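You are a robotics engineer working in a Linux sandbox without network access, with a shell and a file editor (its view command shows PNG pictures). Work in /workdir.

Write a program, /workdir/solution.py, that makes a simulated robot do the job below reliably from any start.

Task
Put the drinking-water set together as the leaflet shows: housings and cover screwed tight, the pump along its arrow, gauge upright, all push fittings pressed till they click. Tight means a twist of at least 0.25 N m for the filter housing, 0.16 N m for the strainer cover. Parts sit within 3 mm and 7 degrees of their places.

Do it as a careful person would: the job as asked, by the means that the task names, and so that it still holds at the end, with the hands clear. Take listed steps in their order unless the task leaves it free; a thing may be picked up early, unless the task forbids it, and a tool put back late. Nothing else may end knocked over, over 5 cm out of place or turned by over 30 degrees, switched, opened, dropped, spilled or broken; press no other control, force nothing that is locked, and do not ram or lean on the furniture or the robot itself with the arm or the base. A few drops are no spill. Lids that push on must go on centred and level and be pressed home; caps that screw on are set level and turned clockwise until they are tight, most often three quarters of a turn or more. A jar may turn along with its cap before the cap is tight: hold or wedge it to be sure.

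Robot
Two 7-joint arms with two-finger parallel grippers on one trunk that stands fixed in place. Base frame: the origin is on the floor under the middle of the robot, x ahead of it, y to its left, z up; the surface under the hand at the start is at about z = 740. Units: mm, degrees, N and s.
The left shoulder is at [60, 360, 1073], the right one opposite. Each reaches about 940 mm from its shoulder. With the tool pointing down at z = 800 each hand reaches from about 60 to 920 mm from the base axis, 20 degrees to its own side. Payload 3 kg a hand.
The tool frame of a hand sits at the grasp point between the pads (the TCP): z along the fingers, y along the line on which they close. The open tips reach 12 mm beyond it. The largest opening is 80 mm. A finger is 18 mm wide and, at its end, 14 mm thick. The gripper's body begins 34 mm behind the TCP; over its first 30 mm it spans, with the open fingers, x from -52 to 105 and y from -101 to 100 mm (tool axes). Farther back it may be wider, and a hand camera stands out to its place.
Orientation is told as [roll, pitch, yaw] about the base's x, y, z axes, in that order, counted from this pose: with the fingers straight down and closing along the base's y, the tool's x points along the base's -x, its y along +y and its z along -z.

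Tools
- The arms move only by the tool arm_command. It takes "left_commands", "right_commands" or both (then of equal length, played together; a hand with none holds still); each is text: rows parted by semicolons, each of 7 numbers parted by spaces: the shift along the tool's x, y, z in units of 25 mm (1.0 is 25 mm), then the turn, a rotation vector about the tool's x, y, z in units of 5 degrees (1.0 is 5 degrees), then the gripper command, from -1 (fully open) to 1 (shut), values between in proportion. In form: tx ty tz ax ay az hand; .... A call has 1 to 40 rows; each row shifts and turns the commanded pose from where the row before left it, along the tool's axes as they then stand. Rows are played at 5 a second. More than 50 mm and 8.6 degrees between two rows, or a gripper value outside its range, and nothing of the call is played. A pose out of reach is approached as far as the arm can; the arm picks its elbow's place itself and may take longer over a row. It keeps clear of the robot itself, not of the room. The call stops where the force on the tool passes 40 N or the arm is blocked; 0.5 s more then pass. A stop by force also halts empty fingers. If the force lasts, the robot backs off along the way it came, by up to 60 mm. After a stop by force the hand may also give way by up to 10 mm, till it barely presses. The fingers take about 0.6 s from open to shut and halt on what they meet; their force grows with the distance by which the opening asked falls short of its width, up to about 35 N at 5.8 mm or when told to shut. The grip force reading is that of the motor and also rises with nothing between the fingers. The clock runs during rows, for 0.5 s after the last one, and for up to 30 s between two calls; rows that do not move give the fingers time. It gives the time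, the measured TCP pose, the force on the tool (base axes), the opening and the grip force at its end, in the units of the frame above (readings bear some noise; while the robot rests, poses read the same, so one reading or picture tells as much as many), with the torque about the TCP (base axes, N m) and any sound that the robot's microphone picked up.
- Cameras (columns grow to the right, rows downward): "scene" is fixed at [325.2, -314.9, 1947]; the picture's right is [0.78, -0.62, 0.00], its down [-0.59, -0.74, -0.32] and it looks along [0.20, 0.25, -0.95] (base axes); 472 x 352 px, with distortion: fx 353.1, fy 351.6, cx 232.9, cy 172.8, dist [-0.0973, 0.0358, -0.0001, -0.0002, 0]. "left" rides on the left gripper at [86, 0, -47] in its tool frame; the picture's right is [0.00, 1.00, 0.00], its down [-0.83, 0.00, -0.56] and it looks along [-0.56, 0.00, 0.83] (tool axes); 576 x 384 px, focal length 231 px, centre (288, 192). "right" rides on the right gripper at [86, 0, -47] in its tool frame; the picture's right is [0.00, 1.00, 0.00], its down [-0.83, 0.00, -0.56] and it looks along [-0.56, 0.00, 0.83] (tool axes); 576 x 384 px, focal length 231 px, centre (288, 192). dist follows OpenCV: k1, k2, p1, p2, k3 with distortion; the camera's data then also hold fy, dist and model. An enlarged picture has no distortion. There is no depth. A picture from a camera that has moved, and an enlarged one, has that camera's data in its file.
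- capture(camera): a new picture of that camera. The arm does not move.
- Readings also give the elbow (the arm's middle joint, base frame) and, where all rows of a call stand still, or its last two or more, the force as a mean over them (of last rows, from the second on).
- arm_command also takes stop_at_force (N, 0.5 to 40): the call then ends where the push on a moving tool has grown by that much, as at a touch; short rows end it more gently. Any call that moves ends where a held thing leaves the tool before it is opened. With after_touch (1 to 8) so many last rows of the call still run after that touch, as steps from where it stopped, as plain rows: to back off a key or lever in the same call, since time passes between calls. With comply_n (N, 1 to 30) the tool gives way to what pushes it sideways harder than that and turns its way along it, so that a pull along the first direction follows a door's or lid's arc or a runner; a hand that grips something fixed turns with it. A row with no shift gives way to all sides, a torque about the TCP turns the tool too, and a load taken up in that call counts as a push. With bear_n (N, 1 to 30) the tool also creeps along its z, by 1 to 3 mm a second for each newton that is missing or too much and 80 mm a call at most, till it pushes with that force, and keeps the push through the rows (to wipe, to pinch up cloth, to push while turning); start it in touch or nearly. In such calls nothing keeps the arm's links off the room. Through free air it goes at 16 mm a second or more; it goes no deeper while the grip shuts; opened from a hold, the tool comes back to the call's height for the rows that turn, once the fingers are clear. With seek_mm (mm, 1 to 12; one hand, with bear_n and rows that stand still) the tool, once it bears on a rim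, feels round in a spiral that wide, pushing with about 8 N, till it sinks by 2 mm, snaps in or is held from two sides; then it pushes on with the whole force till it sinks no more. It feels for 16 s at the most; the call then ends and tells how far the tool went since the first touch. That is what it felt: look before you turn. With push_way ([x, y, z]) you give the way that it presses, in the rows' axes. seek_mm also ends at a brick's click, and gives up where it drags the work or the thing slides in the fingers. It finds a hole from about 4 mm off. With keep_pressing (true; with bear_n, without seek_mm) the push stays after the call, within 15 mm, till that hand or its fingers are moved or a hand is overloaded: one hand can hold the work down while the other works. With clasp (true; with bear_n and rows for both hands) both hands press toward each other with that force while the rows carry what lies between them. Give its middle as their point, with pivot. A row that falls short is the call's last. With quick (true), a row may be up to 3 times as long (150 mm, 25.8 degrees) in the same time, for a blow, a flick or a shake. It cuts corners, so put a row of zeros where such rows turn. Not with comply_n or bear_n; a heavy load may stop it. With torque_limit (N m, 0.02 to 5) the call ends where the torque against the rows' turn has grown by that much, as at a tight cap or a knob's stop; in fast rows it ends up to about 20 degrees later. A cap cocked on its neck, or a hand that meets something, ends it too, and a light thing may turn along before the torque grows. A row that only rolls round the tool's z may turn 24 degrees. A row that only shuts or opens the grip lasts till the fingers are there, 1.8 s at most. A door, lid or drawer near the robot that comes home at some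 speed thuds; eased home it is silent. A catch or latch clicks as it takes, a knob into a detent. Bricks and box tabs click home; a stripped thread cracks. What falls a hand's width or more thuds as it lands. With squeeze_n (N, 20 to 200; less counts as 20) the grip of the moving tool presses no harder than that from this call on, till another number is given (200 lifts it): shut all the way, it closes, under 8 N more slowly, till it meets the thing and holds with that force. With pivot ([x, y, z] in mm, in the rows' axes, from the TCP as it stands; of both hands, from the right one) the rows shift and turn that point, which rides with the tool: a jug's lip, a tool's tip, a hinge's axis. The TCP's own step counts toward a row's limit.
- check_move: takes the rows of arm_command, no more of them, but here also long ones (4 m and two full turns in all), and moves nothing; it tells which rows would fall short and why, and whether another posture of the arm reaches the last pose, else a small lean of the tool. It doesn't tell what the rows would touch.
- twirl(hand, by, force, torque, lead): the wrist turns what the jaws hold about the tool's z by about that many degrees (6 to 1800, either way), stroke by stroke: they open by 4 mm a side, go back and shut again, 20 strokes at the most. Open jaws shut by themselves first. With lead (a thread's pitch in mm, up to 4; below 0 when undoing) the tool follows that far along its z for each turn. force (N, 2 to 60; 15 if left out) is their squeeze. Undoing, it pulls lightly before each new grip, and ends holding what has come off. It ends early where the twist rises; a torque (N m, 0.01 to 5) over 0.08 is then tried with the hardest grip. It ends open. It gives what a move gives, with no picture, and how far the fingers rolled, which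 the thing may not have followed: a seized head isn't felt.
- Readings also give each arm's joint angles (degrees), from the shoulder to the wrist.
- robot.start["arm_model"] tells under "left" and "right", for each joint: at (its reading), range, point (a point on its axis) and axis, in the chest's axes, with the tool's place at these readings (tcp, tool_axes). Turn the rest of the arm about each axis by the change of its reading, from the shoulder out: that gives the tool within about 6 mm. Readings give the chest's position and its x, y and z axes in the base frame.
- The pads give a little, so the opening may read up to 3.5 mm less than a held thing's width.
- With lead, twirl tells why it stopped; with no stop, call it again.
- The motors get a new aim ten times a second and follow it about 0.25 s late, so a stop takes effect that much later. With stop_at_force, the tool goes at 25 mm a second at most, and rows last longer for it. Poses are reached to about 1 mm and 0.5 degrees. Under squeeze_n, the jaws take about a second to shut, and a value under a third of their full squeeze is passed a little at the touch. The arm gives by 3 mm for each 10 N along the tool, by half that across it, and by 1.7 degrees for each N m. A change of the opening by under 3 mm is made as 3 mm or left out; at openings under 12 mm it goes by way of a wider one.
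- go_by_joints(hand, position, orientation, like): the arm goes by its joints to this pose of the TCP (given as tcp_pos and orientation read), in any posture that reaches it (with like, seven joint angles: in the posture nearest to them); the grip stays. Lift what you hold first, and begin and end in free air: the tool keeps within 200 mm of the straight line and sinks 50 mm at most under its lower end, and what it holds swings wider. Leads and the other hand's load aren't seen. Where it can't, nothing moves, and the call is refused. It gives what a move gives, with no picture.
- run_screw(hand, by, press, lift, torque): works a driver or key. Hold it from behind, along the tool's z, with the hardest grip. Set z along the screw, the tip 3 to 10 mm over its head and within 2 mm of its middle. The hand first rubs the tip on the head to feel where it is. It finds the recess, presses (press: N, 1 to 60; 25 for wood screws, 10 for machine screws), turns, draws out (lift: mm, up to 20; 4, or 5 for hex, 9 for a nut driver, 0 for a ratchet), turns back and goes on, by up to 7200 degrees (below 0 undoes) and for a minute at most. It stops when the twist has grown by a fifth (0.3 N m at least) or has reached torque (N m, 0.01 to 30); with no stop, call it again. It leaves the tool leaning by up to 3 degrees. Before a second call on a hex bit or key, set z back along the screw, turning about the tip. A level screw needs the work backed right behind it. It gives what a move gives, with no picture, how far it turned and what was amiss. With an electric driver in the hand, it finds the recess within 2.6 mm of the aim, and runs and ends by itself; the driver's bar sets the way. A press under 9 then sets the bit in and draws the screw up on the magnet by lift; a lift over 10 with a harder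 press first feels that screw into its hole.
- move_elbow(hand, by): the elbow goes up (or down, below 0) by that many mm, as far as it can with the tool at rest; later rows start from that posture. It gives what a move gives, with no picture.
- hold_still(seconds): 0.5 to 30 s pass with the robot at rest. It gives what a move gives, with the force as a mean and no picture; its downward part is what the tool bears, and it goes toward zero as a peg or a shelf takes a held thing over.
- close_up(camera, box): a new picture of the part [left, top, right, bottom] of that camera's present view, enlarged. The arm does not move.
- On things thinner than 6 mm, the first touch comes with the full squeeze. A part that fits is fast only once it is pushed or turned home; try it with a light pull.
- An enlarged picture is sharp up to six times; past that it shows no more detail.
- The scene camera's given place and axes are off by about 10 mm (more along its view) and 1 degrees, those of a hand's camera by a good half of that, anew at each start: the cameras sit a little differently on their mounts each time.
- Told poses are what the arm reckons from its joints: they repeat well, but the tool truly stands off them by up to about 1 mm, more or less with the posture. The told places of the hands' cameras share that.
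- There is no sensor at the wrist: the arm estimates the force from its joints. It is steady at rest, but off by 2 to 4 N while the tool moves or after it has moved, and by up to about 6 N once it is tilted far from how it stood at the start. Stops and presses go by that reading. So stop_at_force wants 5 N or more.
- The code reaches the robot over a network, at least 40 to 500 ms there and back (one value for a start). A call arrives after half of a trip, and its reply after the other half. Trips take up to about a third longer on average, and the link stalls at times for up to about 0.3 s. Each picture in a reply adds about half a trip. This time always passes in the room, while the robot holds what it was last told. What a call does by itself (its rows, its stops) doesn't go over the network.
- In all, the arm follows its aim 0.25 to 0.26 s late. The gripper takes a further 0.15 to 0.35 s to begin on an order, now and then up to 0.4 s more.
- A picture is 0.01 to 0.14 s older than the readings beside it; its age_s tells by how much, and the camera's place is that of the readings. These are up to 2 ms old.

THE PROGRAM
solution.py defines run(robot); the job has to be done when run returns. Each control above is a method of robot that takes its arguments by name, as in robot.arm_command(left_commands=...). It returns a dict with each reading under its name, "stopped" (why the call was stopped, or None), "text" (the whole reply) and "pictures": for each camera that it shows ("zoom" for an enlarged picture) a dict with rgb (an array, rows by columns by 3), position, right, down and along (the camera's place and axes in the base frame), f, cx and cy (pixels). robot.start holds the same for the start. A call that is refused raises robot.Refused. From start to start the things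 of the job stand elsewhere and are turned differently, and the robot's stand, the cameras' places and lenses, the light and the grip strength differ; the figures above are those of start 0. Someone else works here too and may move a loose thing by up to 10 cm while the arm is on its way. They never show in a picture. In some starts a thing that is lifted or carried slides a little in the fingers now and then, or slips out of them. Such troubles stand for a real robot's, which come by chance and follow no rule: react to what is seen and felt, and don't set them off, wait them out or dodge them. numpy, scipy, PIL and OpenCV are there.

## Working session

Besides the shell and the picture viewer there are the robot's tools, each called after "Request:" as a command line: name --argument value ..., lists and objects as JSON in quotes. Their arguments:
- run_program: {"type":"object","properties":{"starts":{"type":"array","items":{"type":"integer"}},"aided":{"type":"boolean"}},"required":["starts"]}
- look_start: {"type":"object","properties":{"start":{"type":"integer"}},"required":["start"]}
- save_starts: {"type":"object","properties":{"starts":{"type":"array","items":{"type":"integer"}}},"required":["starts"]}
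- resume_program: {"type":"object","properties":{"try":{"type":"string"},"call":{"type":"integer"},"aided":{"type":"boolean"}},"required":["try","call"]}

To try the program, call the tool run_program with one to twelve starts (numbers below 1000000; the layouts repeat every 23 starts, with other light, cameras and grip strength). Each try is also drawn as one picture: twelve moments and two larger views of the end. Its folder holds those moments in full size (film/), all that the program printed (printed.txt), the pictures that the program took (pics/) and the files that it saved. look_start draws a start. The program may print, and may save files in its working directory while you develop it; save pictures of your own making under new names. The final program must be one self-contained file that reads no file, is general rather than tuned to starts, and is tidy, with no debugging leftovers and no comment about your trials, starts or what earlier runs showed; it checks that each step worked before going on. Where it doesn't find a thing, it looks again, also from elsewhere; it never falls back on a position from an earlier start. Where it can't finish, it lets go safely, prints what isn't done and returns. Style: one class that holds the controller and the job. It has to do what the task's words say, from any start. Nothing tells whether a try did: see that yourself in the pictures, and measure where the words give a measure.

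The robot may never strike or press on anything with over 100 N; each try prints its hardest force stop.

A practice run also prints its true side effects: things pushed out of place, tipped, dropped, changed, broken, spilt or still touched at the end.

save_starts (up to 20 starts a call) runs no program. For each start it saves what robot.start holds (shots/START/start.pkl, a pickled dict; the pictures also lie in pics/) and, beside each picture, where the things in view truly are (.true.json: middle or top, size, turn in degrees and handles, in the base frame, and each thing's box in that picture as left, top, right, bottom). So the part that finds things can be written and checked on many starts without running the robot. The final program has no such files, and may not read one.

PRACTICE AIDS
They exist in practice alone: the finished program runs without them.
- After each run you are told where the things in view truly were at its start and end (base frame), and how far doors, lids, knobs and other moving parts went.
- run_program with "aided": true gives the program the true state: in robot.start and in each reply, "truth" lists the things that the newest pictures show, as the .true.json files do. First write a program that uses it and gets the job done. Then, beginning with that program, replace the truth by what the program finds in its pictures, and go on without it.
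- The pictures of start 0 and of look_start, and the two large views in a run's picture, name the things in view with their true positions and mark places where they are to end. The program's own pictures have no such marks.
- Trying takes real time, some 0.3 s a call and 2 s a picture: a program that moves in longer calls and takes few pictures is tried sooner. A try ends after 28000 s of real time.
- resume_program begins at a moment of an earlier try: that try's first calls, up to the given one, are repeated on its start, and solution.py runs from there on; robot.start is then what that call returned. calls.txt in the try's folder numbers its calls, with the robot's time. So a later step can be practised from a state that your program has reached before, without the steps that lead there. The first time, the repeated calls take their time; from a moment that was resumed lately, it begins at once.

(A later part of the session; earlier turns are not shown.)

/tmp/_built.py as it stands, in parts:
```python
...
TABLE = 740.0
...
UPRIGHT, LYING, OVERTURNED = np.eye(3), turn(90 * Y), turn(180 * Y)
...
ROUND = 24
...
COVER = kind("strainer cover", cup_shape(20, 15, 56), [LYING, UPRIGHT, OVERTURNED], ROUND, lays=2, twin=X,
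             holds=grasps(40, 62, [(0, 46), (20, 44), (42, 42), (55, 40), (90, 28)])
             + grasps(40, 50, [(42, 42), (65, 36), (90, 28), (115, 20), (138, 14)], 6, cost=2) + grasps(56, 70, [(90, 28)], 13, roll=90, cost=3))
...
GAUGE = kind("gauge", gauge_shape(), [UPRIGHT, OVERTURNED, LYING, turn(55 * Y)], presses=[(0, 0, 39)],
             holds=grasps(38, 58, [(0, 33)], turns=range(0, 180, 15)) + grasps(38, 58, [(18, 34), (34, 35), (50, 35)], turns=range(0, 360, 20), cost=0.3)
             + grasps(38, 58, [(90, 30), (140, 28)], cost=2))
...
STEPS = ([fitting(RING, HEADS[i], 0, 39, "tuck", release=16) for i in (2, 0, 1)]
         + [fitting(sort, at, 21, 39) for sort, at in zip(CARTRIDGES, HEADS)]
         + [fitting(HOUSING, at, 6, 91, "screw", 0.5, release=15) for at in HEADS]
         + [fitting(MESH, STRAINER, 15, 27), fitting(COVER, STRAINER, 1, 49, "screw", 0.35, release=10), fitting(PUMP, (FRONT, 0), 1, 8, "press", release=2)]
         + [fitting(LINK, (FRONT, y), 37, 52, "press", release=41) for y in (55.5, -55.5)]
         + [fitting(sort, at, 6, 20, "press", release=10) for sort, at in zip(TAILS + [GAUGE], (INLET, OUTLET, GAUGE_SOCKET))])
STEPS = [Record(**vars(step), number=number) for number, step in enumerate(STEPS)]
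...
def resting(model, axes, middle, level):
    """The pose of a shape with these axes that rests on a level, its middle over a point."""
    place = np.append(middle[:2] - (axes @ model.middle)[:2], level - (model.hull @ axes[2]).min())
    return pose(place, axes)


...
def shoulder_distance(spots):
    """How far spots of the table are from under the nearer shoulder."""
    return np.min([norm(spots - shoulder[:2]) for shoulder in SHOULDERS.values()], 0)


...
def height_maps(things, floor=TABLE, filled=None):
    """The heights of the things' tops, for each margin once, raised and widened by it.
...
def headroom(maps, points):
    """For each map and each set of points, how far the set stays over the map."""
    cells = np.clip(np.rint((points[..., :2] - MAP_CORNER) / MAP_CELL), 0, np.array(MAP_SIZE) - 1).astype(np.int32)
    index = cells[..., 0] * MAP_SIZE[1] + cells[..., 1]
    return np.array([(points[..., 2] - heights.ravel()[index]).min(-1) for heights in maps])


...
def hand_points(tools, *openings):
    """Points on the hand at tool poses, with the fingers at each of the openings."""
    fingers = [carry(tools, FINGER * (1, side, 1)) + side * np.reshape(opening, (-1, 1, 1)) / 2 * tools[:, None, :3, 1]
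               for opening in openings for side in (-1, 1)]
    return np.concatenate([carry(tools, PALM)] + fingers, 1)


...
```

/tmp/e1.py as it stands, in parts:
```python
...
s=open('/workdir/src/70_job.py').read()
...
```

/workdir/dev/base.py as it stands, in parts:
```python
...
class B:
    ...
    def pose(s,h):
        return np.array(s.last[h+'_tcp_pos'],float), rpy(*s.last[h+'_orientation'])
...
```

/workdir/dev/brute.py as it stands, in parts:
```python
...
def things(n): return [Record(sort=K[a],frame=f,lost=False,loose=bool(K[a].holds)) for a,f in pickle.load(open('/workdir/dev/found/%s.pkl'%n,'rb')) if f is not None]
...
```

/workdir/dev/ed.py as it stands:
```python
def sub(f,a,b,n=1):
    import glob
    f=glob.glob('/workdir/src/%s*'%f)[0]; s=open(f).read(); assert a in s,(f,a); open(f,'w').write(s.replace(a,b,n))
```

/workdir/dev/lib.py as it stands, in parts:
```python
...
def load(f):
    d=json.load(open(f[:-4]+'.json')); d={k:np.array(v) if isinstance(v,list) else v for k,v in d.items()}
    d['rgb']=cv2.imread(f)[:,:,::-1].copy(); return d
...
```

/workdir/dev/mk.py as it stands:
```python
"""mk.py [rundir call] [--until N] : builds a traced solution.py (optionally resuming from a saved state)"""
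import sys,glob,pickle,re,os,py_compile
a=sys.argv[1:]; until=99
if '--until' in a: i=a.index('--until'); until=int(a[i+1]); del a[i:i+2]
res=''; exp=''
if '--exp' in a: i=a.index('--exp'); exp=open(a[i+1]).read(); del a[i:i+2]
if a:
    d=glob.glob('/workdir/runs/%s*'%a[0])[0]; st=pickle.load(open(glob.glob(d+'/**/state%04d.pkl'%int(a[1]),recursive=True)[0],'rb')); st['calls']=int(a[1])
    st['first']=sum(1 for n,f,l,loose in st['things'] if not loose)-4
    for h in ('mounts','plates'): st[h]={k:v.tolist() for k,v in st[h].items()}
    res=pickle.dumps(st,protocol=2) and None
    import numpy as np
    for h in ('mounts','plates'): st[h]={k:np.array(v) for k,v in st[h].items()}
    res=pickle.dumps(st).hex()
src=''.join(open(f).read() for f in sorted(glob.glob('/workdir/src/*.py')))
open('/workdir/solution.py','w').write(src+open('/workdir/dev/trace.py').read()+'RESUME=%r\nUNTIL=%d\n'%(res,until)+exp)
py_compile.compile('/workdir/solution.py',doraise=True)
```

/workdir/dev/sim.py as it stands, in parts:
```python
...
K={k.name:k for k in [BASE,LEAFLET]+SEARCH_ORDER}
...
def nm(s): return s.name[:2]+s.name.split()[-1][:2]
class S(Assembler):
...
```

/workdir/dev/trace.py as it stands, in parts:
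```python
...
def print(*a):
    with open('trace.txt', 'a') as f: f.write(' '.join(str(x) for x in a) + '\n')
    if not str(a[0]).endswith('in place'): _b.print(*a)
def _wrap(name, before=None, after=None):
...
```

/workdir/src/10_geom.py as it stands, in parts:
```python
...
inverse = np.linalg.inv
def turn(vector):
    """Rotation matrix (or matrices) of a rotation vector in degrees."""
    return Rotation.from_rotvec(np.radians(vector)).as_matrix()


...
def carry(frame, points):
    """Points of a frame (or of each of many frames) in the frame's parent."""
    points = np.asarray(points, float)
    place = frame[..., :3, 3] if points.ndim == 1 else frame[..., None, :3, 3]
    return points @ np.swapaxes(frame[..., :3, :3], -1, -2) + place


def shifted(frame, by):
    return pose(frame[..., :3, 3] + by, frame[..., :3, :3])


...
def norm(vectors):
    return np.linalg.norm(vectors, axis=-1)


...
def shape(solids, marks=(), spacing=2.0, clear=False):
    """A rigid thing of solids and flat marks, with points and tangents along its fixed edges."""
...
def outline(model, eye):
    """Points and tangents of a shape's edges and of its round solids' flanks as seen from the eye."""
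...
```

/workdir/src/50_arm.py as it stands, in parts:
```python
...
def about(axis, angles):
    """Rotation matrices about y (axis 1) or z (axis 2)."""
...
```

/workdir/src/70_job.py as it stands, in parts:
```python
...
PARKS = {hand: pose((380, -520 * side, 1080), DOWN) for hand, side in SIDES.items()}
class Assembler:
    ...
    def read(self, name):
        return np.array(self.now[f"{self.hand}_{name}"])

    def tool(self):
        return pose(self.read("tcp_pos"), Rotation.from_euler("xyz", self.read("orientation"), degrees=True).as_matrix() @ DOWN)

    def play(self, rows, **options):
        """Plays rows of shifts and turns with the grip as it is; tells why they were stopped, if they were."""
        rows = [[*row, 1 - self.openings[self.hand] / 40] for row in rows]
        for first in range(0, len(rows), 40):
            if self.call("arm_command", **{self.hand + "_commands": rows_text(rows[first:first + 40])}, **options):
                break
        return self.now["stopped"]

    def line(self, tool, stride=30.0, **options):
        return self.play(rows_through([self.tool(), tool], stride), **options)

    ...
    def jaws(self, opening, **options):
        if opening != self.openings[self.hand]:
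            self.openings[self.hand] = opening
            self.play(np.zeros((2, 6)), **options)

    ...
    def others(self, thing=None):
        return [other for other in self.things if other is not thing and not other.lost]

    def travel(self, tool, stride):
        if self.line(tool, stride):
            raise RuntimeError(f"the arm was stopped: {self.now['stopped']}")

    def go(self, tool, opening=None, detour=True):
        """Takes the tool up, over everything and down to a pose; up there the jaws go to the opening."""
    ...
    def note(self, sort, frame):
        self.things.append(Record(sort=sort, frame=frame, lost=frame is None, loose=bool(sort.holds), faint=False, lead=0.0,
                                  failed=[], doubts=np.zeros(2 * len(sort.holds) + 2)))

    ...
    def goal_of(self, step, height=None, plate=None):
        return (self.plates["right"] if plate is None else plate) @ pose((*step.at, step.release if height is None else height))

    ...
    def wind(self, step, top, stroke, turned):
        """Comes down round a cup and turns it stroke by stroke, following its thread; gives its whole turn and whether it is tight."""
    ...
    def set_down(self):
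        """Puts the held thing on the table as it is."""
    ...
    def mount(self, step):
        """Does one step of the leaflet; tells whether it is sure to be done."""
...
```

Request:
resume_program --try "063_start44" --call 594

```text
start 44: the program ran to its end; ended at 1219 s after 8 calls; force stops 0; side effects: wf bowl is still touched; picture: runs/066_start44/film.png
truly, at the start (base frame, mm): seal ring middle [567.0, 323.0, 750.0], turned -94.0 degrees; white cartridge middle [467.0, 44.0, 775.0], turned 52.0 degrees; seal ring middle [656.0, 316.0, 750.0], turned -94.0 degrees; black cartridge middle [796.0, 79.0, 775.0], turned 82.0 degrees; seal ring middle [746.0, 309.0, 750.0], turned -94.0 degrees; orange cartridge middle [797.0, 190.0, 775.0], turned 73.0 degrees; strainer mesh middle [589.0, 165.0, 757.0], turned -54.0 degrees; filter housing middle [838.0, -347.0, 768.0], turned -78.0 degrees; filter housing middle [659.0, -557.0, 768.0], turned -21.0 degrees; filter housing middle [896.0, 262.0, 768.0], turned -141.0 degrees; strainer cover middle [787.0, -33.0, 760.0], turned 11.0 degrees; water pump middle [732.0, -343.0, 765.0], turned -137.0 degrees; link pipe middle [465.0, -116.0, 748.0], turned 9.0 degrees; blue hose tail middle [553.0, -83.0, 749.0], turned -32.0 degrees; link pipe middle [381.0, -192.0, 748.0], turned -148.0 degrees; green hose tail middle [746.0, -462.0, 749.0], turned 159.0 degrees
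truly, at the end (base frame, mm): seal ring middle [712.0, -139.0, 766.0], turned 56.0 degrees; white cartridge middle [711.0, 38.0, 819.0], turned 76.0 degrees; seal ring middle [711.0, -50.0, 766.0], turned -167.0 degrees; black cartridge middle [713.0, -50.0, 819.0], turned 108.0 degrees; seal ring middle [712.0, 38.0, 766.0], turned -165.0 degrees; orange cartridge middle [713.0, -138.0, 819.0], turned 3.0 degrees; strainer mesh middle [626.0, 86.0, 795.0], turned -40.0 degrees; filter housing middle [712.0, -50.0, 821.0], turned -69.0 degrees; filter housing middle [712.0, 38.0, 821.0], turned -137.0 degrees; filter housing middle [712.0, -138.0, 821.0], turned -59.0 degrees; strainer cover middle [625.0, 87.0, 798.0], turned 23.0 degrees; water pump middle [732.0, -343.0, 765.0], turned -137.0 degrees; link pipe middle [465.0, -116.0, 748.0], turned 9.0 degrees; blue hose tail middle [553.0, -83.0, 749.0], turned -32.0 degrees; link pipe middle [381.0, -192.0, 748.0], turned -148.0 degrees; green hose tail middle [746.0, -462.0, 749.0], turned 159.0 degrees
start [616.7  88.  816.4] [-25.9   8.3   5.6] [-3.6 -5.   2.3] 56.6 [  0.1   0.  -90.3] None
shut [625.   88.  816.4] [ 1.1  0.8 -0.6] [-2.   1.9  1.5] 39.7 [ -0.2  -0.3 -90.1] None
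open [620.3  88.1 816.6] [-14.4   4.2   2.4] [-2.3 -1.8  1.1] 49.3 [ -0.2  -0.1 -90.2] None
sink [620.7  88.1 816.1] [-19.1   8.7  17.3] [-3.7 -4.4  1.7] 48.6 [  0.8  -0.3 -90.2] None
rest [620.7  88.  816.1] [-19.2   8.5  17.4] [-3.4 -4.5  1.8] 48.6 [  0.8  -0.3 -90.1] None
away [621.4  87.8 816. ] [-29.6  11.   21. ] [-3.5 -5.6  2. ] 47.0 [  0.8  -0.3 -90.2] None
lift [620.9  87.9 816.5] [-21.3   4.7  -0.9] [-4.2 -1.6  1.9] 48.3 [ -0.4  -0.3 -90.3] None
cpu 0 calls 531
```

```bash
cd /workdir; cat > /tmp/exp2.py <<'EOF'

def experiment(s):
    s.hand='left'; s.openings['left']=58.
    def rep(n,r=None): print(n, s.tool()[:3,3], s.read('force'), s.read('ft_torque')*10, s.read('grip_width'), s.read('orientation'), r and r[25:70])
    free=lambda: abs(s.tool()[0,3]-625)<2.5
    s.jaws(52.); rep('open')
    for axis in (4,3):
        for a in (2,-4,6,-8,4):
            row=np.zeros(6); row[axis]=np.sign(a)/5
            r=s.play([row]*abs(a),stop_at_force=20); rep('wiggle %d %d'%(axis,a),r)
            if free(): return
EOF
python3 dev/mk.py 063_start44 523 --exp /tmp/exp2.py
```

```text
(no output)
```

Request:
resume_program --try "063_start44" --call 594

```text
start 44: the program ran to its end; ended at 1226 s after 11 calls; force stops 0; side effects: wf bowl is still touched; picture: runs/067_start44/film.png
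truly, at the start (base frame, mm): seal ring middle [567.0, 323.0, 750.0], turned -94.0 degrees; white cartridge middle [467.0, 44.0, 775.0], turned 52.0 degrees; seal ring middle [656.0, 316.0, 750.0], turned -94.0 degrees; black cartridge middle [796.0, 79.0, 775.0], turned 82.0 degrees; seal ring middle [746.0, 309.0, 750.0], turned -94.0 degrees; orange cartridge middle [797.0, 190.0, 775.0], turned 73.0 degrees; strainer mesh middle [589.0, 165.0, 757.0], turned -54.0 degrees; filter housing middle [838.0, -347.0, 768.0], turned -78.0 degrees; filter housing middle [659.0, -557.0, 768.0], turned -21.0 degrees; filter housing middle [896.0, 262.0, 768.0], turned -141.0 degrees; strainer cover middle [787.0, -33.0, 760.0], turned 11.0 degrees; water pump middle [732.0, -343.0, 765.0], turned -137.0 degrees; link pipe middle [465.0, -116.0, 748.0], turned 9.0 degrees; blue hose tail middle [553.0, -83.0, 749.0], turned -32.0 degrees; link pipe middle [381.0, -192.0, 748.0], turned -148.0 degrees; green hose tail middle [746.0, -462.0, 749.0], turned 159.0 degrees
truly, at the end (base frame, mm): seal ring middle [712.0, -139.0, 766.0], turned 56.0 degrees; white cartridge middle [711.0, 38.0, 819.0], turned 76.0 degrees; seal ring middle [711.0, -50.0, 766.0], turned -167.0 degrees; black cartridge middle [713.0, -50.0, 819.0], turned 108.0 degrees; seal ring middle [712.0, 38.0, 766.0], turned -165.0 degrees; orange cartridge middle [713.0, -138.0, 819.0], turned 3.0 degrees; strainer mesh middle [626.0, 86.0, 795.0], turned -40.0 degrees; filter housing middle [712.0, -50.0, 821.0], turned -69.0 degrees; filter housing middle [712.0, 38.0, 821.0], turned -137.0 degrees; filter housing middle [712.0, -138.0, 821.0], turned -59.0 degrees; strainer cover middle [625.0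, 87.0, 798.0], turned 23.0 degrees; water pump middle [732.0, -343.0, 765.0], turned -137.0 degrees; link pipe middle [465.0, -116.0, 748.0], turned 9.0 degrees; blue hose tail middle [553.0, -83.0, 749.0], turned -32.0 degrees; link pipe middle [381.0, -192.0, 748.0], turned -148.0 degrees; green hose tail middle [746.0, -462.0, 749.0], turned 159.0 degrees
open [620.2  88.  816.3] [-12.7   4.7   2.8] [-3.1 -1.8  1.5] 49.4 [  0.   -0.2 -90. ] None
wiggle 4 2 [620.3  88.1 816.3] [-13.7   5.2   2.9] [-5.7 -1.9  2.4] 49.3 [  0.    1.1 -90.2] None
wiggle 4 -4 [620.3  87.9 816.2] [-13.6   5.4   3.1] [-0.3 -1.1  2.6] 49.3 [  0.   -1.8 -90.3] None
wiggle 4 6 [620.3  88.2 816.3] [-15.7   6.4   1.8] [-12.5  -4.7   4. ] 49.3 [  0.3   2.7 -89.7] None
wiggle 4 -8 [620.3  87.7 816.2] [-13.7   2.6   2.5] [ 0.7 -3.4  2.9] 49.4 [  0.1  -3.8 -90.3] None
wiggle 4 4 [620.4  87.9 816.3] [-14.2   4.2   3.4] [-2.6 -2.   0.2] 49.4 [  0.   -0.2 -90. ] None
wiggle 3 2 [620.3  87.9 817.2] [-12.8   5.8   5.6] [-2.  -6.6  1.7] 49.4 [ -1.6  -0.2 -90.3] None
wiggle 3 -4 [620.3  87.9 815.8] [-11.9   3.9   2.3] [-3.8 -0.8  2.5] 49.8 [  1.5  -0.4 -90.3] None
wiggle 3 6 [620.7  87.9 817.4] [-16.6   7.4   7. ] [ -3.1 -12.7   2.7] 49.1 [ -2.4  -0.3 -90.1] None
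wiggle 3 -8 [620.8  87.7 814.9] [-10.2   2.1   3.4] [-1.   0.4  1.2] 49.8 [  3.8  -0.1 -90.1] None
wiggle 3 4 [620.2  88.  816.4] [-12.5   4.8   5.4] [-2.2 -2.   2.7] 49.8 [  0.1  -0.1 -90.2] None
cpu 0 calls 534
```

```bash
cd /workdir; cat > /tmp/exp2.py <<'EOF'

def experiment(s):
    s.hand='left'; s.openings['left']=58.
    def rep(n,r=None): print(n, s.tool()[:3,3], s.read('force'), s.read('ft_torque')*10, s.read('grip_width'), s.read('orientation'), r and r[25:70])
    free=lambda: norm(s.read('force'))<5 and s.read('grip_width')>51
    s.jaws(52.); rep('open')
    for axis in (4,3):
        for a in (-4,-4,-4,-4,-4,20):
            row=np.zeros(6); row[axis]=np.sign(a)/5
            r=s.play([row]*abs(a),stop_at_force=20,pivot=[0,25,0]); rep('wiggle %d %d'%(axis,a),r)
            if free(): return
EOF
python3 dev/mk.py 063_start44 523 --exp /tmp/exp2.py
```

```text
(no output)
```

Request:
resume_program --try "063_start44" --call 594

```text
start 44: the program ran to its end; ended at 1211 s after 3 calls; force stops 0; side effects: none; picture: runs/068_start44/film.png
truly, at the start (base frame, mm): seal ring middle [567.0, 323.0, 750.0], turned -94.0 degrees; white cartridge middle [467.0, 44.0, 775.0], turned 52.0 degrees; seal ring middle [656.0, 316.0, 750.0], turned -94.0 degrees; black cartridge middle [796.0, 79.0, 775.0], turned 82.0 degrees; seal ring middle [746.0, 309.0, 750.0], turned -94.0 degrees; orange cartridge middle [797.0, 190.0, 775.0], turned 73.0 degrees; strainer mesh middle [589.0, 165.0, 757.0], turned -54.0 degrees; filter housing middle [838.0, -347.0, 768.0], turned -78.0 degrees; filter housing middle [659.0, -557.0, 768.0], turned -21.0 degrees; filter housing middle [896.0, 262.0, 768.0], turned -141.0 degrees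; strainer cover middle [787.0, -33.0, 760.0], turned 11.0 degrees; water pump middle [732.0, -343.0, 765.0], turned -137.0 degrees; link pipe middle [465.0, -116.0, 748.0], turned 9.0 degrees; blue hose tail middle [553.0, -83.0, 749.0], turned -32.0 degrees; link pipe middle [381.0, -192.0, 748.0], turned -148.0 degrees; green hose tail middle [746.0, -462.0, 749.0], turned 159.0 degrees
truly, at the end (base frame, mm): seal ring middle [712.0, -139.0, 766.0], turned 56.0 degrees; white cartridge middle [711.0, 38.0, 819.0], turned 76.0 degrees; seal ring middle [711.0, -50.0, 766.0], turned -167.0 degrees; black cartridge middle [713.0, -50.0, 819.0], turned 108.0 degrees; seal ring middle [712.0, 38.0, 766.0], turned -165.0 degrees; orange cartridge middle [713.0, -138.0, 819.0], turned 3.0 degrees; strainer mesh middle [626.0, 86.0, 795.0], turned -40.0 degrees; filter housing middle [712.0, -50.0, 821.0], turned -69.0 degrees; filter housing middle [712.0, 38.0, 821.0], turned -137.0 degrees; filter housing middle [712.0, -138.0, 821.0], turned -59.0 degrees; strainer cover middle [625.0, 87.0, 798.0], turned 23.0 degrees; water pump middle [732.0, -343.0, 765.0], turned -137.0 degrees; link pipe middle [465.0, -116.0, 748.0], turned 9.0 degrees; blue hose tail middle [553.0, -83.0, 749.0], turned -32.0 degrees; link pipe middle [381.0, -192.0, 748.0], turned -148.0 degrees; green hose tail middle [746.0, -462.0, 749.0], turned 159.0 degrees
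open [620.2  88.  816.3] [-12.7   4.7   2.8] [-3.1 -1.8  1.5] 49.4 [  0.   -0.2 -90. ] None
wiggle 4 -4 [620.2  87.7 816.2] [-12.3   2.4   2.3] [1.9 0.8 1.3] 49.4 [  0.1  -3.5 -90.4] None
wiggle 4 -4 [624.7  87.8 816.5] [ 1.4  1.2 -1.3] [-1.2  0.4  3.3] 51.5 [ -0.3  -7.8 -90. ] None
cpu 0 calls 526
```

```bash
cd /workdir; python3 - <<'EOF'
import sys; sys.path.insert(0,'dev')
from ed import sub
sub('70','''            turned, tight = self.wind(step, plate @ inverse(self.plates["right"]) @ tools[number] @ pose(axes=turn(-arc * Z)), 2 * arc, turned)
            self.line(shifted(self.tool(), 55 * Z), 15)
''','''            top = plate @ inverse(self.plates["right"]) @ tools[number] @ pose(axes=turn(-arc * Z))
            turned, tight = self.wind(thing, step, top, 2 * arc, turned)
            self.ease_out(55)
''')
sub('70','def wind(self, step, top, stroke, turned):','def wind(self, thing, step, top, stroke, turned):')
sub('70','''            astray = norm((self.tool() - top)[:2, 3]) > 3.5
            if astray or self.openings[self.hand] < opening - 10:
                self.jaws(opening)
            if astray or "torque asked" in str(stopped) or rolled < 3:
''','''            caught = norm((self.tool() - top)[:2, 3]) > 3.5 and not self.rock_loose(thing, top, opening - 6)
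            if self.openings[self.hand] < opening - 5 and not caught:
                self.jaws(opening)
            if caught or "torque asked" in str(stopped) or rolled < 3:
''')
sub('70','''    def press(self, thing, step):''','''    def rock_loose(self, thing, top, opening):
        """Rocks the hand, toward where it has more room, till a pad that clings to a cup comes off; tells whether it did."""
        self.jaws(opening)
        tilted = self.tool() @ pose(axes=about(1, np.array([-12, 12])))
        side = (-1, 1)[headroom(height_maps(self.others(thing))[:1], hand_points(tilted, opening)).argmax()]
        for angle in (9, 14, 20):
            if self.play(np.outer([side] * angle + [-side] * angle, [0, 0, 0, 0, 0.2, 0])):
                break
            if norm((self.tool() - top)[:2, 3]) < 2.5:
                return True
        return False

    def press(self, thing, step):''')
sub('70','''    def travel(self, tool, stride):
        if self.line(tool, stride):
            raise RuntimeError(f"the arm was stopped: {self.now['stopped']}")
''','''    def travel(self, tool, stride, **options):
        if self.line(tool, stride, **options):
            raise RuntimeError(f"the arm was stopped: {self.now['stopped']}")

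    def ease_out(self, height):
        """Lifts the hand slowly out of a place in which it may be caught."""
        self.travel(shifted(self.tool(), height * Z), 4, stop_at_force=20)
''')
sub('70','''        try:
            if self.held:
                self.set_down()
            self.go(PARKS''','''        try:
            self.ease_out(25)
            if self.held:
                self.set_down()
            self.go(PARKS''')
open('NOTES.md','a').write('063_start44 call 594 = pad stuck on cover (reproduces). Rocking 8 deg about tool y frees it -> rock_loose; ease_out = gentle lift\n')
EOF
cat >> dev/trace.py <<'EOF'
_wrap('rock_loose', lambda s, *a: '', lambda s, r, *a: r)
EOF
cat > /tmp/exp2.py <<'EOF'

def experiment(s):
    s.hand='left'; s.openings['left']=56.6
    th=[t for t in s.things if t.sort is COVER][0]; st=STEPS[10]; th.frame=s.goal_of(st)
    print(s.rock_loose(th,pose((625,87.7,817)),52.), s.tool()[:3,3], s.read('force'))
    s.jaws(58.); s.ease_out(55)
    print(s.tool()[:3,3], s.read('force'))
EOF
python3 dev/mk.py 063_start44 523 --exp /tmp/exp2.py; cat dev/sim.py; cat dev/replay.py; sed -n 1,74p src/50_arm.py
```

```text
import sys; sys.path.insert(0,'/workdir/dev')
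from lib import *
K={k.name:k for k in [BASE,LEAFLET]+SEARCH_ORDER}
def desc(t): return '%d%s%s'%(round(angle_between(t[:3,2],-Z)),'' if abs(t[2,0])<.05 else 'h' if t[2,0]>0 else 'l','r' if abs(t[2,1])>.1 else '')
def nm(s): return s.name[:2]+s.name.split()[-1][:2]
class S(Assembler):
    out=''
    def bring(s,l):
        sk=angle_between((l.tool@inverse(l.hold.frame))[:3,2],l.thing.frame[:3,2]); s.out+=' skew%.0f'%sk if sk>2 else ''; s.hand=l.hand; l.thing.frame=l.target
        if l.cost>4.5 or not l.last: s.out+=' %s:%s%s>%s(%.0f)%s'%(nm(l.thing.sort),l.hand[0].upper(),desc(l.tool),desc(l.target@l.hold.frame),l.cost,'.'*int(l.last))
        return l.last
    def shove(s,p):
        s.out+=' PUSH %s %s%s o%d %s(%.0f)'%(nm(p.thing.sort),p.hand[0].upper(),desc(p.tool),p.opening,(p.target-p.thing.frame)[:2,3].round(),p.cost); p.thing.frame=p.target
    def fasten(s,*a): return True
    def seek(s,t): raise RuntimeError("lost")
for n in sys.argv[1:]:
    t0=time.time(); s=S(Record(start={})); F=pickle.load(open('/workdir/dev/found/%s.pkl'%n,'rb'))
    for name,f in F: s.note(K[name],f)
    s.plates={h:dict(F)['base plate'] for h in SIDES}; s.floor=TABLE; s.clear_the_back(); s.out+=' ||'
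    for st in STEPS:
        try: s.mount(st)
        except RuntimeError:
            th=[x for x in s.things if x.sort is st.sort and x.loose][0]; s.out+=' FAIL %s%s'%(nm(th.sort),th.frame is not None and th.frame[:2,3].round()); th.loose=False; th.frame=s.goal_of(st,st.seat)
    print(n,'%.0fs'%(time.time()-t0),s.out,flush=True)
"""helpers to replay searches on a run's pictures"""
import sys; sys.path.insert(0,'/workdir/dev')
from lib import *
K={k.name:k for k in [BASE,LEAFLET]+SEARCH_ORDER}
def state(d,n=None):
    fs=sorted(glob.glob('/workdir/runs/%s/state*.pkl'%d)); st=pickle.load(open(fs[0] if n is None else '/workdir/runs/%s/state%04d.pkl'%(d,n),'rb'))
    s=Assembler(Record(start={})); s.mounts,s.plates,s.bench=st['mounts'],st['plates'],st['bench']
    for name,fr,lost,loose in st['things']:
        s.note(K[name],fr); s.things[-1].lost,s.things[-1].loose=lost,loose
    return s
def view(s,f):
    h='left' if 'left' in f else 'right'
    v=make_view(load(f),s.mounts[h]); v.blockers=[(finger_solids(80,1.5),v.told@inverse(CAMERA))]; return v
def pics(d,lo=1,hi=9999): return [f for f in sorted(glob.glob('/workdir/runs/%s/pics/*t.png'%d)) if lo<=int(os.path.basename(f).split('_')[0])<=hi]
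def fr(f): return '%s ax%s yaw%.0f'%(f[:3,3].round(1),np.round(f[:3,2]*100),heading(f[:3,0]))
def pic(d,n):
    """the trace's picN"""
    return [f for f in sorted(glob.glob('/workdir/runs/%s/pics/*.png'%d),key=lambda f:int(os.path.basename(f).split('_')[0])) if not os.path.basename(f).startswith('000')][n-1]
# ---------------------------------------------------------------- the arms

SIDES = {"left": -1, "right": 1}
SHOULDERS = {"left": np.array([60.0, 360.0, 1073.0]), "right": np.array([60.0, -360.0, 1073.0])}
UPPER_ARM, FOREARM = np.array([82.5, 0, 316]), np.array([-82.5, 0, 384])
WRIST_OFFSET, HAND_LENGTH, STRETCH = 88.0, 207.0, 717.5
LIMITS = np.array([[-164, -99, -164, 33, -164, -33, -209], [164, 99, 164, 174, 164, 179, 119]], float)
EASY_JOINTS, EASY_RANGE = np.array([0, 15, 0, 105, 0, 65, -45]), np.array([110, 90, 60, 100, 100, 90, 190])


def shoulder_distance(spots):
    """How far spots of the table are from under the nearer shoulder."""
    return np.min([norm(spots - shoulder[:2]) for shoulder in SHOULDERS.values()], 0)


def about(axis, angles):
    """Rotation matrices about y (axis 1) or z (axis 2)."""
    radians = np.radians(angles)
    result = np.zeros(np.shape(angles) + (3, 3))
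    a, b = (axis + 1) % 3, (axis + 2) % 3
    result[..., axis, axis] = 1
    result[..., a, a] = result[..., b, b] = np.cos(radians)
    result[..., b, a], result[..., a, b] = np.sin(radians), -np.sin(radians)
    return result


def arm_at(hand, joints):
    """The elbow, the wrist and the tool's pose at given joint readings."""
    q = np.moveaxis(joints * np.where(np.arange(7) % 2, 1, SIDES[hand]), -1, 0)
    upper = about(2, q[0]) @ about(1, q[1]) @ about(2, q[2])
    lower = upper @ about(1, q[3])
    last = lower @ about(2, q[4]) @ about(1, q[5])
    elbow = SHOULDERS[hand] + upper @ UPPER_ARM
    wrist = elbow + lower @ FOREARM
    return Record(elbow=elbow, wrist=wrist, tool=pose(wrist + last @ (-WRIST_OFFSET, 0, HAND_LENGTH), last @ about(2, q[6])))


def reach_left(tools):
    """For each hand and tool pose, how much farther the arm could stretch."""
    shoulders = np.array([carry(inverse(tools), shoulder) for shoulder in SHOULDERS.values()])
    return STRETCH - np.hypot(norm(shoulders[..., :2]) - WRIST_OFFSET, shoulders[..., 2] + HAND_LENGTH)


def posture(hand, tools, like=None):
    """For each tool pose the easiest joint readings, or those nearest to others, and their strain (inf: out of reach)."""
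    tools = np.reshape(tools, (-1, 1, 4, 4))
    seventh = np.arange(LIMITS[0, 6] + 8, LIMITS[1, 6] - 5, 5.0)
    last = tools[..., :3, :3] @ about(2, -SIDES[hand] * seventh)
    back = SHOULDERS[hand] - tools[..., :3, 3] + last @ (-WRIST_OFFSET, 0, HAND_LENGTH)
    x, y, z = np.moveaxis((back[..., None] * last).sum(-2), -1, 0)
    cosine = (norm(back) ** 2 - norm(UPPER_ARM) ** 2 - norm(FOREARM) ** 2) / (2 * norm(UPPER_ARM) * norm(FOREARM))
    fourth = np.degrees(np.arccos(np.clip(cosine, -1, 1))) + angle_between(UPPER_ARM, FOREARM)
    u, _, w = np.moveaxis(-FOREARM - about(1, -fourth) @ UPPER_ARM, -1, 0)
    swing = np.degrees(np.arcsin(np.clip(-y / u, -1, 1)))
    options = []
    for fifth in (swing, wrap(180 - swing)):
        sixth = wrap(np.degrees(np.arctan2(u * np.cos(np.radians(fifth)), w) - np.arctan2(x, z)) - 70) + 70
        upper = last @ about(1, -sixth) @ about(2, -fifth) @ about(1, -fourth)
        first, third = heading(upper[..., 2]), heading(upper[..., 2, :] * (-1, 1, 1))
        flip = np.abs(first) + np.abs(third) > 180
        second = np.degrees(np.arccos(np.clip(upper[..., 2, 2], -1, 1))) * (1 - 2 * flip)
        joints = np.stack([SIDES[hand] * wrap(first + 180 * flip), second, SIDES[hand] * wrap(third + 180 * flip), fourth,
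                           SIDES[hand] * fifth, sixth, seventh + 0 * x], -1)
        room = np.minimum(joints - LIMITS[0], LIMITS[1] - joints)
        elbow_rise = upper[..., 2, :] @ UPPER_ARM + 0.45 * back[..., 2]
        strain = (((joints - EASY_JOINTS) / EASY_RANGE) ** 2 + 3 * ramp(room, 25, 0) ** 2).sum(-1) + 3 * ramp(elbow_rise, 150, 0) ** 2
        possible = (np.abs(y) < np.abs(u)) & (room.min(-1) > 2) & (elbow_rise > 0)
        options.append((joints, np.where(possible, strain, np.inf)))
    joints, strain = (np.concatenate(part, 1) for part in zip(*options))
    choice = strain if like is None else 0.2 * strain + (((joints - np.reshape(like, (-1, 1, 7))) / 40) ** 2).sum(-1)
    best = np.arange(len(tools)), choice.argmin(1)
    return Record(joints=joints[best], strain=strain[best])
```

Request:
resume_program --try "063_start44" --call 594

```text
start 44: the program ran to its end; ended at 1218 s after 4 calls; force stops 0; side effects: none; picture: runs/069_start44/film.png
truly, at the start (base frame, mm): seal ring middle [567.0, 323.0, 750.0], turned -94.0 degrees; white cartridge middle [467.0, 44.0, 775.0], turned 52.0 degrees; seal ring middle [656.0, 316.0, 750.0], turned -94.0 degrees; black cartridge middle [796.0, 79.0, 775.0], turned 82.0 degrees; seal ring middle [746.0, 309.0, 750.0], turned -94.0 degrees; orange cartridge middle [797.0, 190.0, 775.0], turned 73.0 degrees; strainer mesh middle [589.0, 165.0, 757.0], turned -54.0 degrees; filter housing middle [838.0, -347.0, 768.0], turned -78.0 degrees; filter housing middle [659.0, -557.0, 768.0], turned -21.0 degrees; filter housing middle [896.0, 262.0, 768.0], turned -141.0 degrees; strainer cover middle [787.0, -33.0, 760.0], turned 11.0 degrees; water pump middle [732.0, -343.0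, 765.0], turned -137.0 degrees; link pipe middle [465.0, -116.0, 748.0], turned 9.0 degrees; blue hose tail middle [553.0, -83.0, 749.0], turned -32.0 degrees; link pipe middle [381.0, -192.0, 748.0], turned -148.0 degrees; green hose tail middle [746.0, -462.0, 749.0], turned 159.0 degrees
truly, at the end (base frame, mm): seal ring middle [712.0, -139.0, 766.0], turned 56.0 degrees; white cartridge middle [711.0, 38.0, 819.0], turned 76.0 degrees; seal ring middle [711.0, -50.0, 766.0], turned -167.0 degrees; black cartridge middle [713.0, -50.0, 819.0], turned 108.0 degrees; seal ring middle [712.0, 38.0, 766.0], turned -165.0 degrees; orange cartridge middle [713.0, -138.0, 819.0], turned 3.0 degrees; strainer mesh middle [626.0, 86.0, 795.0], turned -40.0 degrees; filter housing middle [712.0, -50.0, 821.0], turned -69.0 degrees; filter housing middle [712.0, 38.0, 821.0], turned -137.0 degrees; filter housing middle [712.0, -138.0, 821.0], turned -59.0 degrees; strainer cover middle [625.0, 87.0, 798.0], turned 23.0 degrees; water pump middle [732.0, -343.0, 765.0], turned -137.0 degrees; link pipe middle [465.0, -116.0, 748.0], turned 9.0 degrees; blue hose tail middle [553.0, -83.0, 749.0], turned -32.0 degrees; link pipe middle [381.0, -192.0, 748.0], turned -148.0 degrees; green hose tail middle [746.0, -462.0, 749.0], turned 159.0 degrees
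True [624.5  87.5 816.2] [ 0.5  2.1 -1.6]
[624.9  87.3 871.4] [ 0.9  2.  -1.1]
cpu 0 calls 527
```

View /workdir/runs/063_start41/film.png

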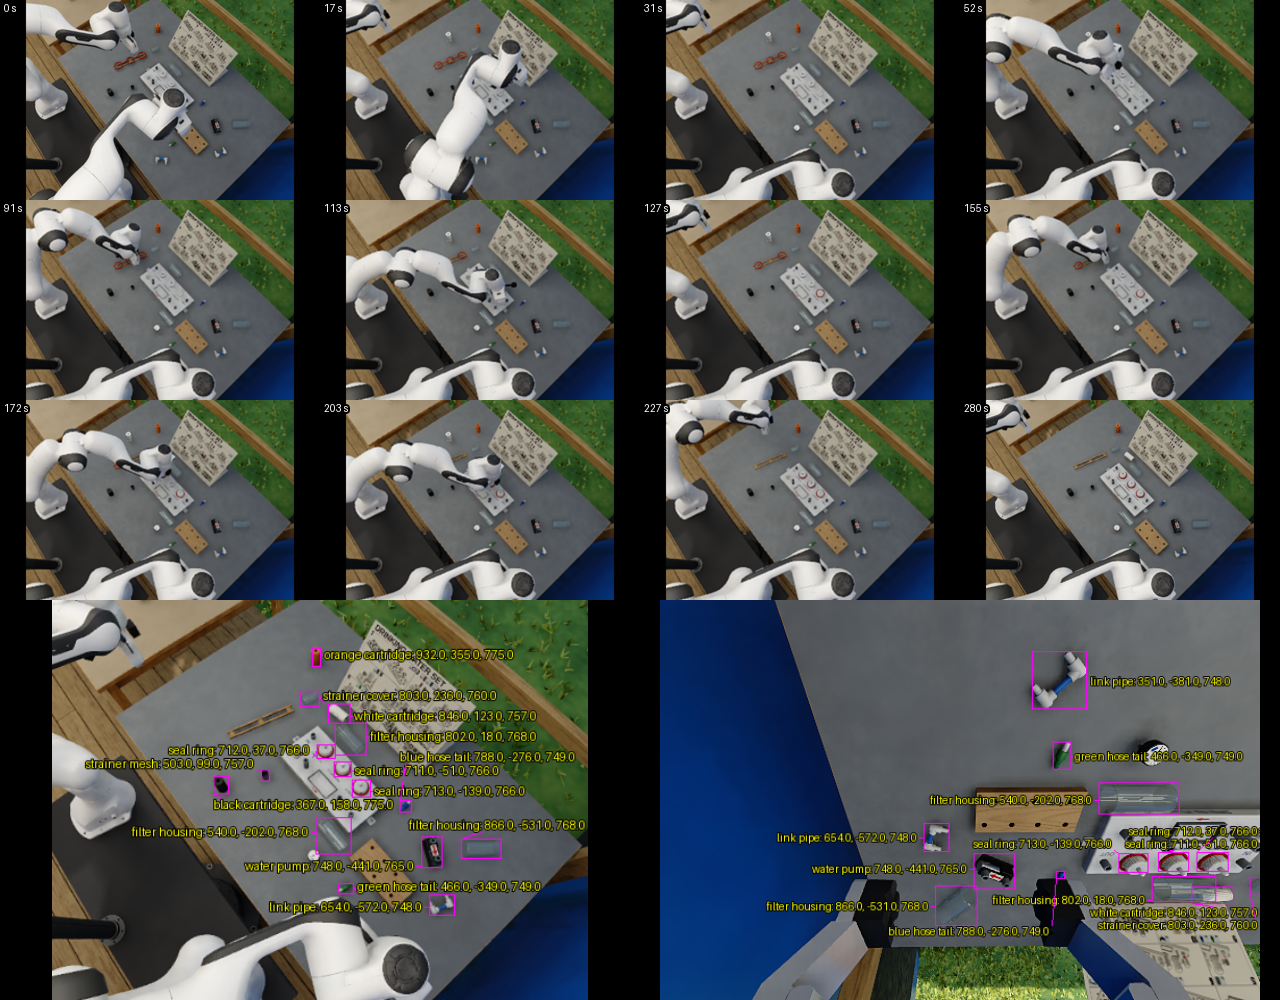

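```bash
cd /workdir; sed -n 20,48p runs/063_start41/trace.txt | cut -c1-150; grep -h "left the tool" runs/0{35,39,41,46,49,54,63}_start*/trace.txt 2>/dev/null | grep '^ *\.' | cut -c1-150
```

```text
  match filter housing 0.78 0.41 True [799.7 -33.6 767.6] ax[  3. 100.  -0.] yaw-91
  match filter housing 0.70 0.41 True [ 540.4 -253.9  768.9] ax[  1. 100.  -0.] yaw-84
  match strainer cover 0.93 0.34 True [830.9 233.3 760.1] ax[-98.  19.   0.] yaw-180
< survey {'left': (array([ -2.4,  -2.9, -10.1]), array([-0.1,  0.1, -0.4]), '[670.1 -49.5 762.8] ax[  0.  -0. 100.] yaw0'), 'right': (array([-2.4,  3.
    base plate [670.  -49.4 763.5] ax[  0.  -0. 100.] yaw-0
    leaflet [907.7 -10.4 740.2] ax[50.  1. 87.] yaw1
    board [ 581.5 -388.   740.9] ax[  0.   0. 100.] yaw180
    seal ring [616.5 280.1 747.6] ax[  0.   0. 100.] yaw4
    seal ring [528.9 301.  747.3] ax[ -0.   0. 100.] yaw23
    seal ring [704.  259.3 747.5] ax[  0.   0. 100.] yaw2
    rack [618.7 279.5 740.5] ax[ -0.   0. 100.] yaw167
    pump [ 748.1 -440.6  740.3] ax[  0.   1. 100.] yaw-29
    black cartridge [367.  158.6 740.1] ax[ -0.   0. 100.] yaw-3
    orange cartridge [932.1 355.9 740.6] ax[ -0.  -0. 100.] yaw-6
    link pipe [ 337.5 -394.7  748.1] ax[69. 72.  0.] yaw1
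    link pipe [ 660.5 -553.6  748.1] ax[-32. -95.  -0.] yaw56
    blue hose tail [ 811.5 -273.4  749.2] ax[-100.   -8.    0.] yaw-136
    green hose tail [ 443.1 -343.   749.2] ax[ 97. -24.   0.] yaw-14
    gauge [ 451.7 -215.3  740.7] ax[ -0.  -0. 100.] yaw38
    white cartridge [719.5 432.1 740.6] ax[ -0.  -0. 100.] yaw8
    strainer mesh [502.9  99.6 740. ] ax[ -0.   0. 100.] yaw0
    filter housing [ 907.  -564.1  767.6] ax[-78.  63.  -0.] yaw-29
    filter housing [799.7 -33.6 767.6] ax[  3. 100.  -0.] yaw-91
    filter housing [ 540.4 -253.9  768.9] ax[  1. 100.  -0.] yaw-84
    strainer cover [830.9 233.3 760.1] ax[-98.  19.   0.] yaw-180
> mount t=54 c=32 0 seal ring
  > bring t=54 c=32 seal ring left 15h>15h mode 3 cost 3.6 last True from [616.5 280.1 747.6] ax[  0.   0. 100.] yaw4 to [ 712.  -137.4  779.3] ax[  0
      fit pic16  score 0.85 n201 [-0.6 -0.2 -0.3  0.  -0.1  0. ]
      . arm_command {'squeeze_n': 200} c=42 t=97.6 tcp [616.1 279.9 755. ] F [1.  1.8 1.4] w 34.7 heard None rolled None STOP None
      . arm_command {'squeeze_n': 200} c=76 t=158.8 tcp [754.4 176.4 755.3] F [ 0.1 -1.   0.2] w 34.6 heard None rolled None STOP the held thing left 
    . go_by_joints {} c=168 t=261.8 tcp [511.4 109.6 893.7] F [ 0.5  0.4 -0.5] w 20.7 heard None rolled None STOP the held thing left the tool; the co
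    . go_by_joints {} c=220 t=329.0 tcp [536.  -13.1 891.4] F [ 2.2 -1.5 -2.3] w 16.9 heard thud rolled None STOP the held thing left the tool; the co
      . arm_command {'stop_at_force': 7} c=134 t=262.5 tcp [ 711.  -249.2  809. ] F [ 0.5  1.1 -1.1] w 32.5 heard None rolled None STOP the held thing
    . arm_command {} c=353 t=713.5 tcp [ 740.  -672.5  898. ] F [ 0.7 -0.3 -0.2] w 0.0 heard None rolled None STOP the held thing left the tool; the c
    . go_by_joints {} c=560 t=1063.8 tcp [ 664.8 -126.2  967. ] F [ 0.1  4.7 -2.3] w 23.7 heard thud rolled None STOP the held thing left the tool; th
    . arm_command {} c=163 t=267.6 tcp [586.6 405.9 930.1] F [ 0.6  0.4 -1. ] w 20.5 heard thud rolled None STOP the held thing left the tool; the com
    . arm_command {} c=232 t=368.9 tcp [482.  175.3 878.9] F [-0.4 -1.1 -0.7] w 0.0 heard None rolled None STOP the held thing left the tool; the comm
    . arm_command {} c=392 t=729.9 tcp [ 818.4 -524.8  877.4] F [ 0.  -0.5 -0.6] w 0.0 heard None rolled None STOP the held thing left the tool; the c
    . go_by_joints {} c=736 t=1399.9 tcp [ 545.1 -215.5  877.1] F [-0.6 -0.8  1.1] w 29.9 heard thud rolled None STOP the held thing left the tool; th
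    . arm_command {} c=227 t=333.6 tcp [676.3 219.3 901.6] F [ 1.5 -0.4  2.7] w 0.0 heard None rolled None STOP the held thing left the tool; the comm
    . go_by_joints {} c=130 t=228.3 tcp [734.4 124.8 888.9] F [ 0.3 -1.  -1.4] w 16.9 heard None rolled None STOP the held thing left the tool; the co
    . arm_command {} c=166 t=316.8 tcp [467.2  44.3 890.6] F [-0.5  0.5 -0.9] w 17.1 heard None rolled None STOP the held thing left the tool; the com
```

```bash
cd /workdir; cat dev/lib.py | head -20; ls dev/found; cat > dev/mc.py <<'EOF'
"""mc.py mode seed0 seed1 : random drops (d) or moves (m) of the next part, planned offline from saved states"""
import sys,os; os.environ['OMP_NUM_THREADS']=os.environ['OPENBLAS_NUM_THREADS']='1'
sys.path.insert(0,'/workdir/dev')
args=sys.argv[1:]; sys.argv=sys.argv[:1]
from sim import *
FS=sorted(glob.glob('/workdir/dev/states/*.pkl'))
def case(mode,seed):
    r=np.random.default_rng(seed)
    while True:
        f=FS[r.integers(len(FS))]; st=pickle.load(open(f,'rb'))
        s=S(Record(start={})); s.mounts,s.plates,s.bench,s.floor,s.hand=st['mounts'],st['plates'],st['bench'],TABLE,st['hand']
        for name,fr,lost,loose in st['things']:
            s.note(K[name],fr); s.things[-1].lost,s.things[-1].loose=lost,loose
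        n=sum(1 for t in s.things if not t.loose)-4
        if not 0<n<len(STEPS): continue
        step=STEPS[n]; ths=[t for t in s.things if t.sort is step.sort and t.loose and not t.lost]
        if not ths: continue
        th=ths[r.integers(len(ths))]
        for t in ths:
            if t is not th: t.loose=False
        maps=height_maps(s.others(th)); mid=carry(th.frame,th.sort.shape.middle)
        for _ in range(30):
            if mode=='d':
                a=r.uniform(0,1)*(r.uniform()<.6); p=(mid*(1-a)+a*s.goal_of(step)[:3,3])[:2]+r.normal(0,50,2)
                rests=[x for x in th.sort.rests if abs(x[2,2])<.9] or th.sort.rests
                if r.uniform()<.2: rests=th.sort.rests
                fr=resting(th.sort.shape,turn(r.uniform(0,360)*Z)@rests[r.integers(len(rests))]@turn(r.uniform(0,360)*Z*(th.sort is GAUGE)),p,TABLE)
            else:
                a=r.uniform(0,6.28); p=mid[:2]+r.uniform(30,100)*np.array([np.cos(a),np.sin(a)])
                fr=resting(th.sort.shape,turn(r.uniform(-25,25)*Z)@th.frame[:3,:3],p,TABLE)
            pts=carry(fr,np.vstack([outline(th.sort.shape,1e4*ax)[0] for ax in (X,Y)]))
            if headroom(maps[:1] if mode=='d' else maps[2:3],pts+2*Z)[0]>0 and shoulder_distance(p)<(900 if mode=='d' else 960):
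                th.frame=fr; return s,th,step,os.path.basename(f)
if __name__=='__main__':
    seeds=range(int(args[1]),int(args[2])) if args[1]!='=' else map(int,args[2:])
    for seed in seeds:
        s,th,step,f=case(args[0],seed); t0=time.time(); m=carry(th.frame,th.sort.shape.middle); ax=th.frame[:3,2]
        try: s.mount(step); ok='ok'
        except RuntimeError: ok='FAIL'
        print(seed,ok,nm(th.sort),m[:2].round(),'rel',(m-s.plates['right'][:3,3])[:2].round(),'r%.0f'%shoulder_distance(m[:2]),'ax',(ax*100).round(),'%.0fs'%(time.time()-t0),s.out,flush=True)
EOF
mkdir -p dev/states; for d in runs/0{46,49,54,63}_start*; do for f in $d/state*.pkl; do cp $f dev/states/$(basename $d)_$(basename $f); done; done; ls dev/states | wc -l
python3 - <<'EOF'
import sys; sys.path.insert(0,'/workdir/dev')
from ed import sub
sub('20','[UPRIGHT, LYING], ROUND, squeeze=20,','[UPRIGHT, LYING], ROUND, lays=2, squeeze=20,',2)
EOF
(timeout 560 python3 dev/mc.py d 0 100 > /tmp/mc0.txt 2>&1 &) ; timeout 560 python3 dev/mc.py d 100 200 > /tmp/mc1.txt 2>&1; sleep 3; cat /tmp/mc0.txt /tmp/mc1.txt | grep -c ok;  grep -hv " ok " /tmp/mc0.txt /tmp/mc1.txt | cut -c1-220
```

```text
import glob,json,os,sys,time,pickle
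_src=''.join(open(f).read() for f in sorted(glob.glob('/workdir/src/*.py')))
open('/tmp/_built.py','w').write(_src)
exec(compile(_src,'/tmp/_built.py','exec'))
np.set_printoptions(precision=2,suppress=True,linewidth=200)
def load(f):
    d=json.load(open(f[:-4]+'.json')); d={k:np.array(v) if isinstance(v,list) else v for k,v in d.items()}
    d['rgb']=cv2.imread(f)[:,:,::-1].copy(); return d
def overlay(view,items,scale=1,gain=1.0):
    im=cv2.resize(np.clip(view.rgb[:,:,::-1]*gain,0,255).astype('u1'),None,fx=scale,fy=scale,interpolation=cv2.INTER_CUBIC)
    for m,fr in items:
        e=seen_edges(view,m,fr)
        for s in e.spots: cv2.circle(im,tuple((((s+.5)*scale-.5)*8).round().astype(int).tolist()),6,(0,255,255),-1,cv2.LINE_AA,3)
    return im
def mont(ims,cols,out='/tmp/m.png',scale=1.0):
    ims=[cv2.imread(i) if isinstance(i,str) else i for i in ims]
    h,w=ims[0].shape[:2]
    ims=[cv2.resize(i,(int(w*scale),int(h*scale)),interpolation=cv2.INTER_AREA if scale<1 else cv2.INTER_CUBIC) for i in ims]
    while len(ims)%cols: ims.append(ims[0]*0)
    cv2.imwrite(out,np.vstack([np.hstack(ims[i:i+cols]) for i in range(0,len(ims),cols)]))
1.pkl
10.pkl
100.pkl
101.pkl
102.pkl
103.pkl
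104.pkl
105.pkl
106.pkl
107.pkl
108.pkl
109.pkl
11.pkl
110.pkl
111.pkl
112.pkl
113.pkl
114.pkl
115.pkl
116.pkl
117.pkl
118.pkl
119.pkl
12.pkl
120.pkl
121.pkl
122.pkl
123.pkl
124.pkl
125.pkl
126.pkl
127.pkl
128.pkl
129.pkl
13.pkl
130.pkl
131.pkl
132.pkl
133.pkl
134.pkl
135.pkl
136.pkl
137.pkl
138.pkl
139.pkl
14.pkl
140.pkl
141.pkl
142.pkl
143.pkl
144.pkl
145.pkl
146.pkl
147.pkl
148.pkl
149.pkl
15.pkl
150.pkl
151.pkl
152.pkl
153.pkl
154.pkl
155.pkl
156.pkl
157.pkl
158.pkl
159.pkl
16.pkl
17.pkl
18.pkl
19.pkl
2.pkl
20.pkl
21.pkl
22.pkl
3.pkl
4.pkl
5.pkl
6.pkl
7.pkl
8.pkl
9.pkl
337
140
21 FAIL pupu [ 808. -127.] rel [138. -77.] r784 ax [ 86.  48. -16.] 2s 
31 FAIL blta [408. -41.] rel [-262.    8.] r472 ax [   0.    0. -100.] 13s 
35 FAIL gaga [ 795. -202.] rel [  75. -251.] r752 ax [  -0.    0. -100.] 2s 
47 FAIL blta [858. -72.] rel [ 138. -122.] r848 ax [86. 51.  0.] 64s 
102 FAIL lipi [ 708. -331.] rel [  38. -281.] r649 ax [   0.    0. -100.] 14s 
103 FAIL gaga [ 481. -175.] rel [-189. -125.] r460 ax [  -0.    0. -100.] 3s 
129 FAIL gaga [ 504. -209.] rel [-166. -160.] r469 ax [ 84. -54.   0.] 1s 
139 FAIL lipi [ 780. -350.] rel [ 110. -300.] r720 ax [   0.   -0. -100.] 14s 
197 FAIL lipi [ 784. -162.] rel [114. -11.] r751 ax [  -0.    0. -100.] 3s 
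```

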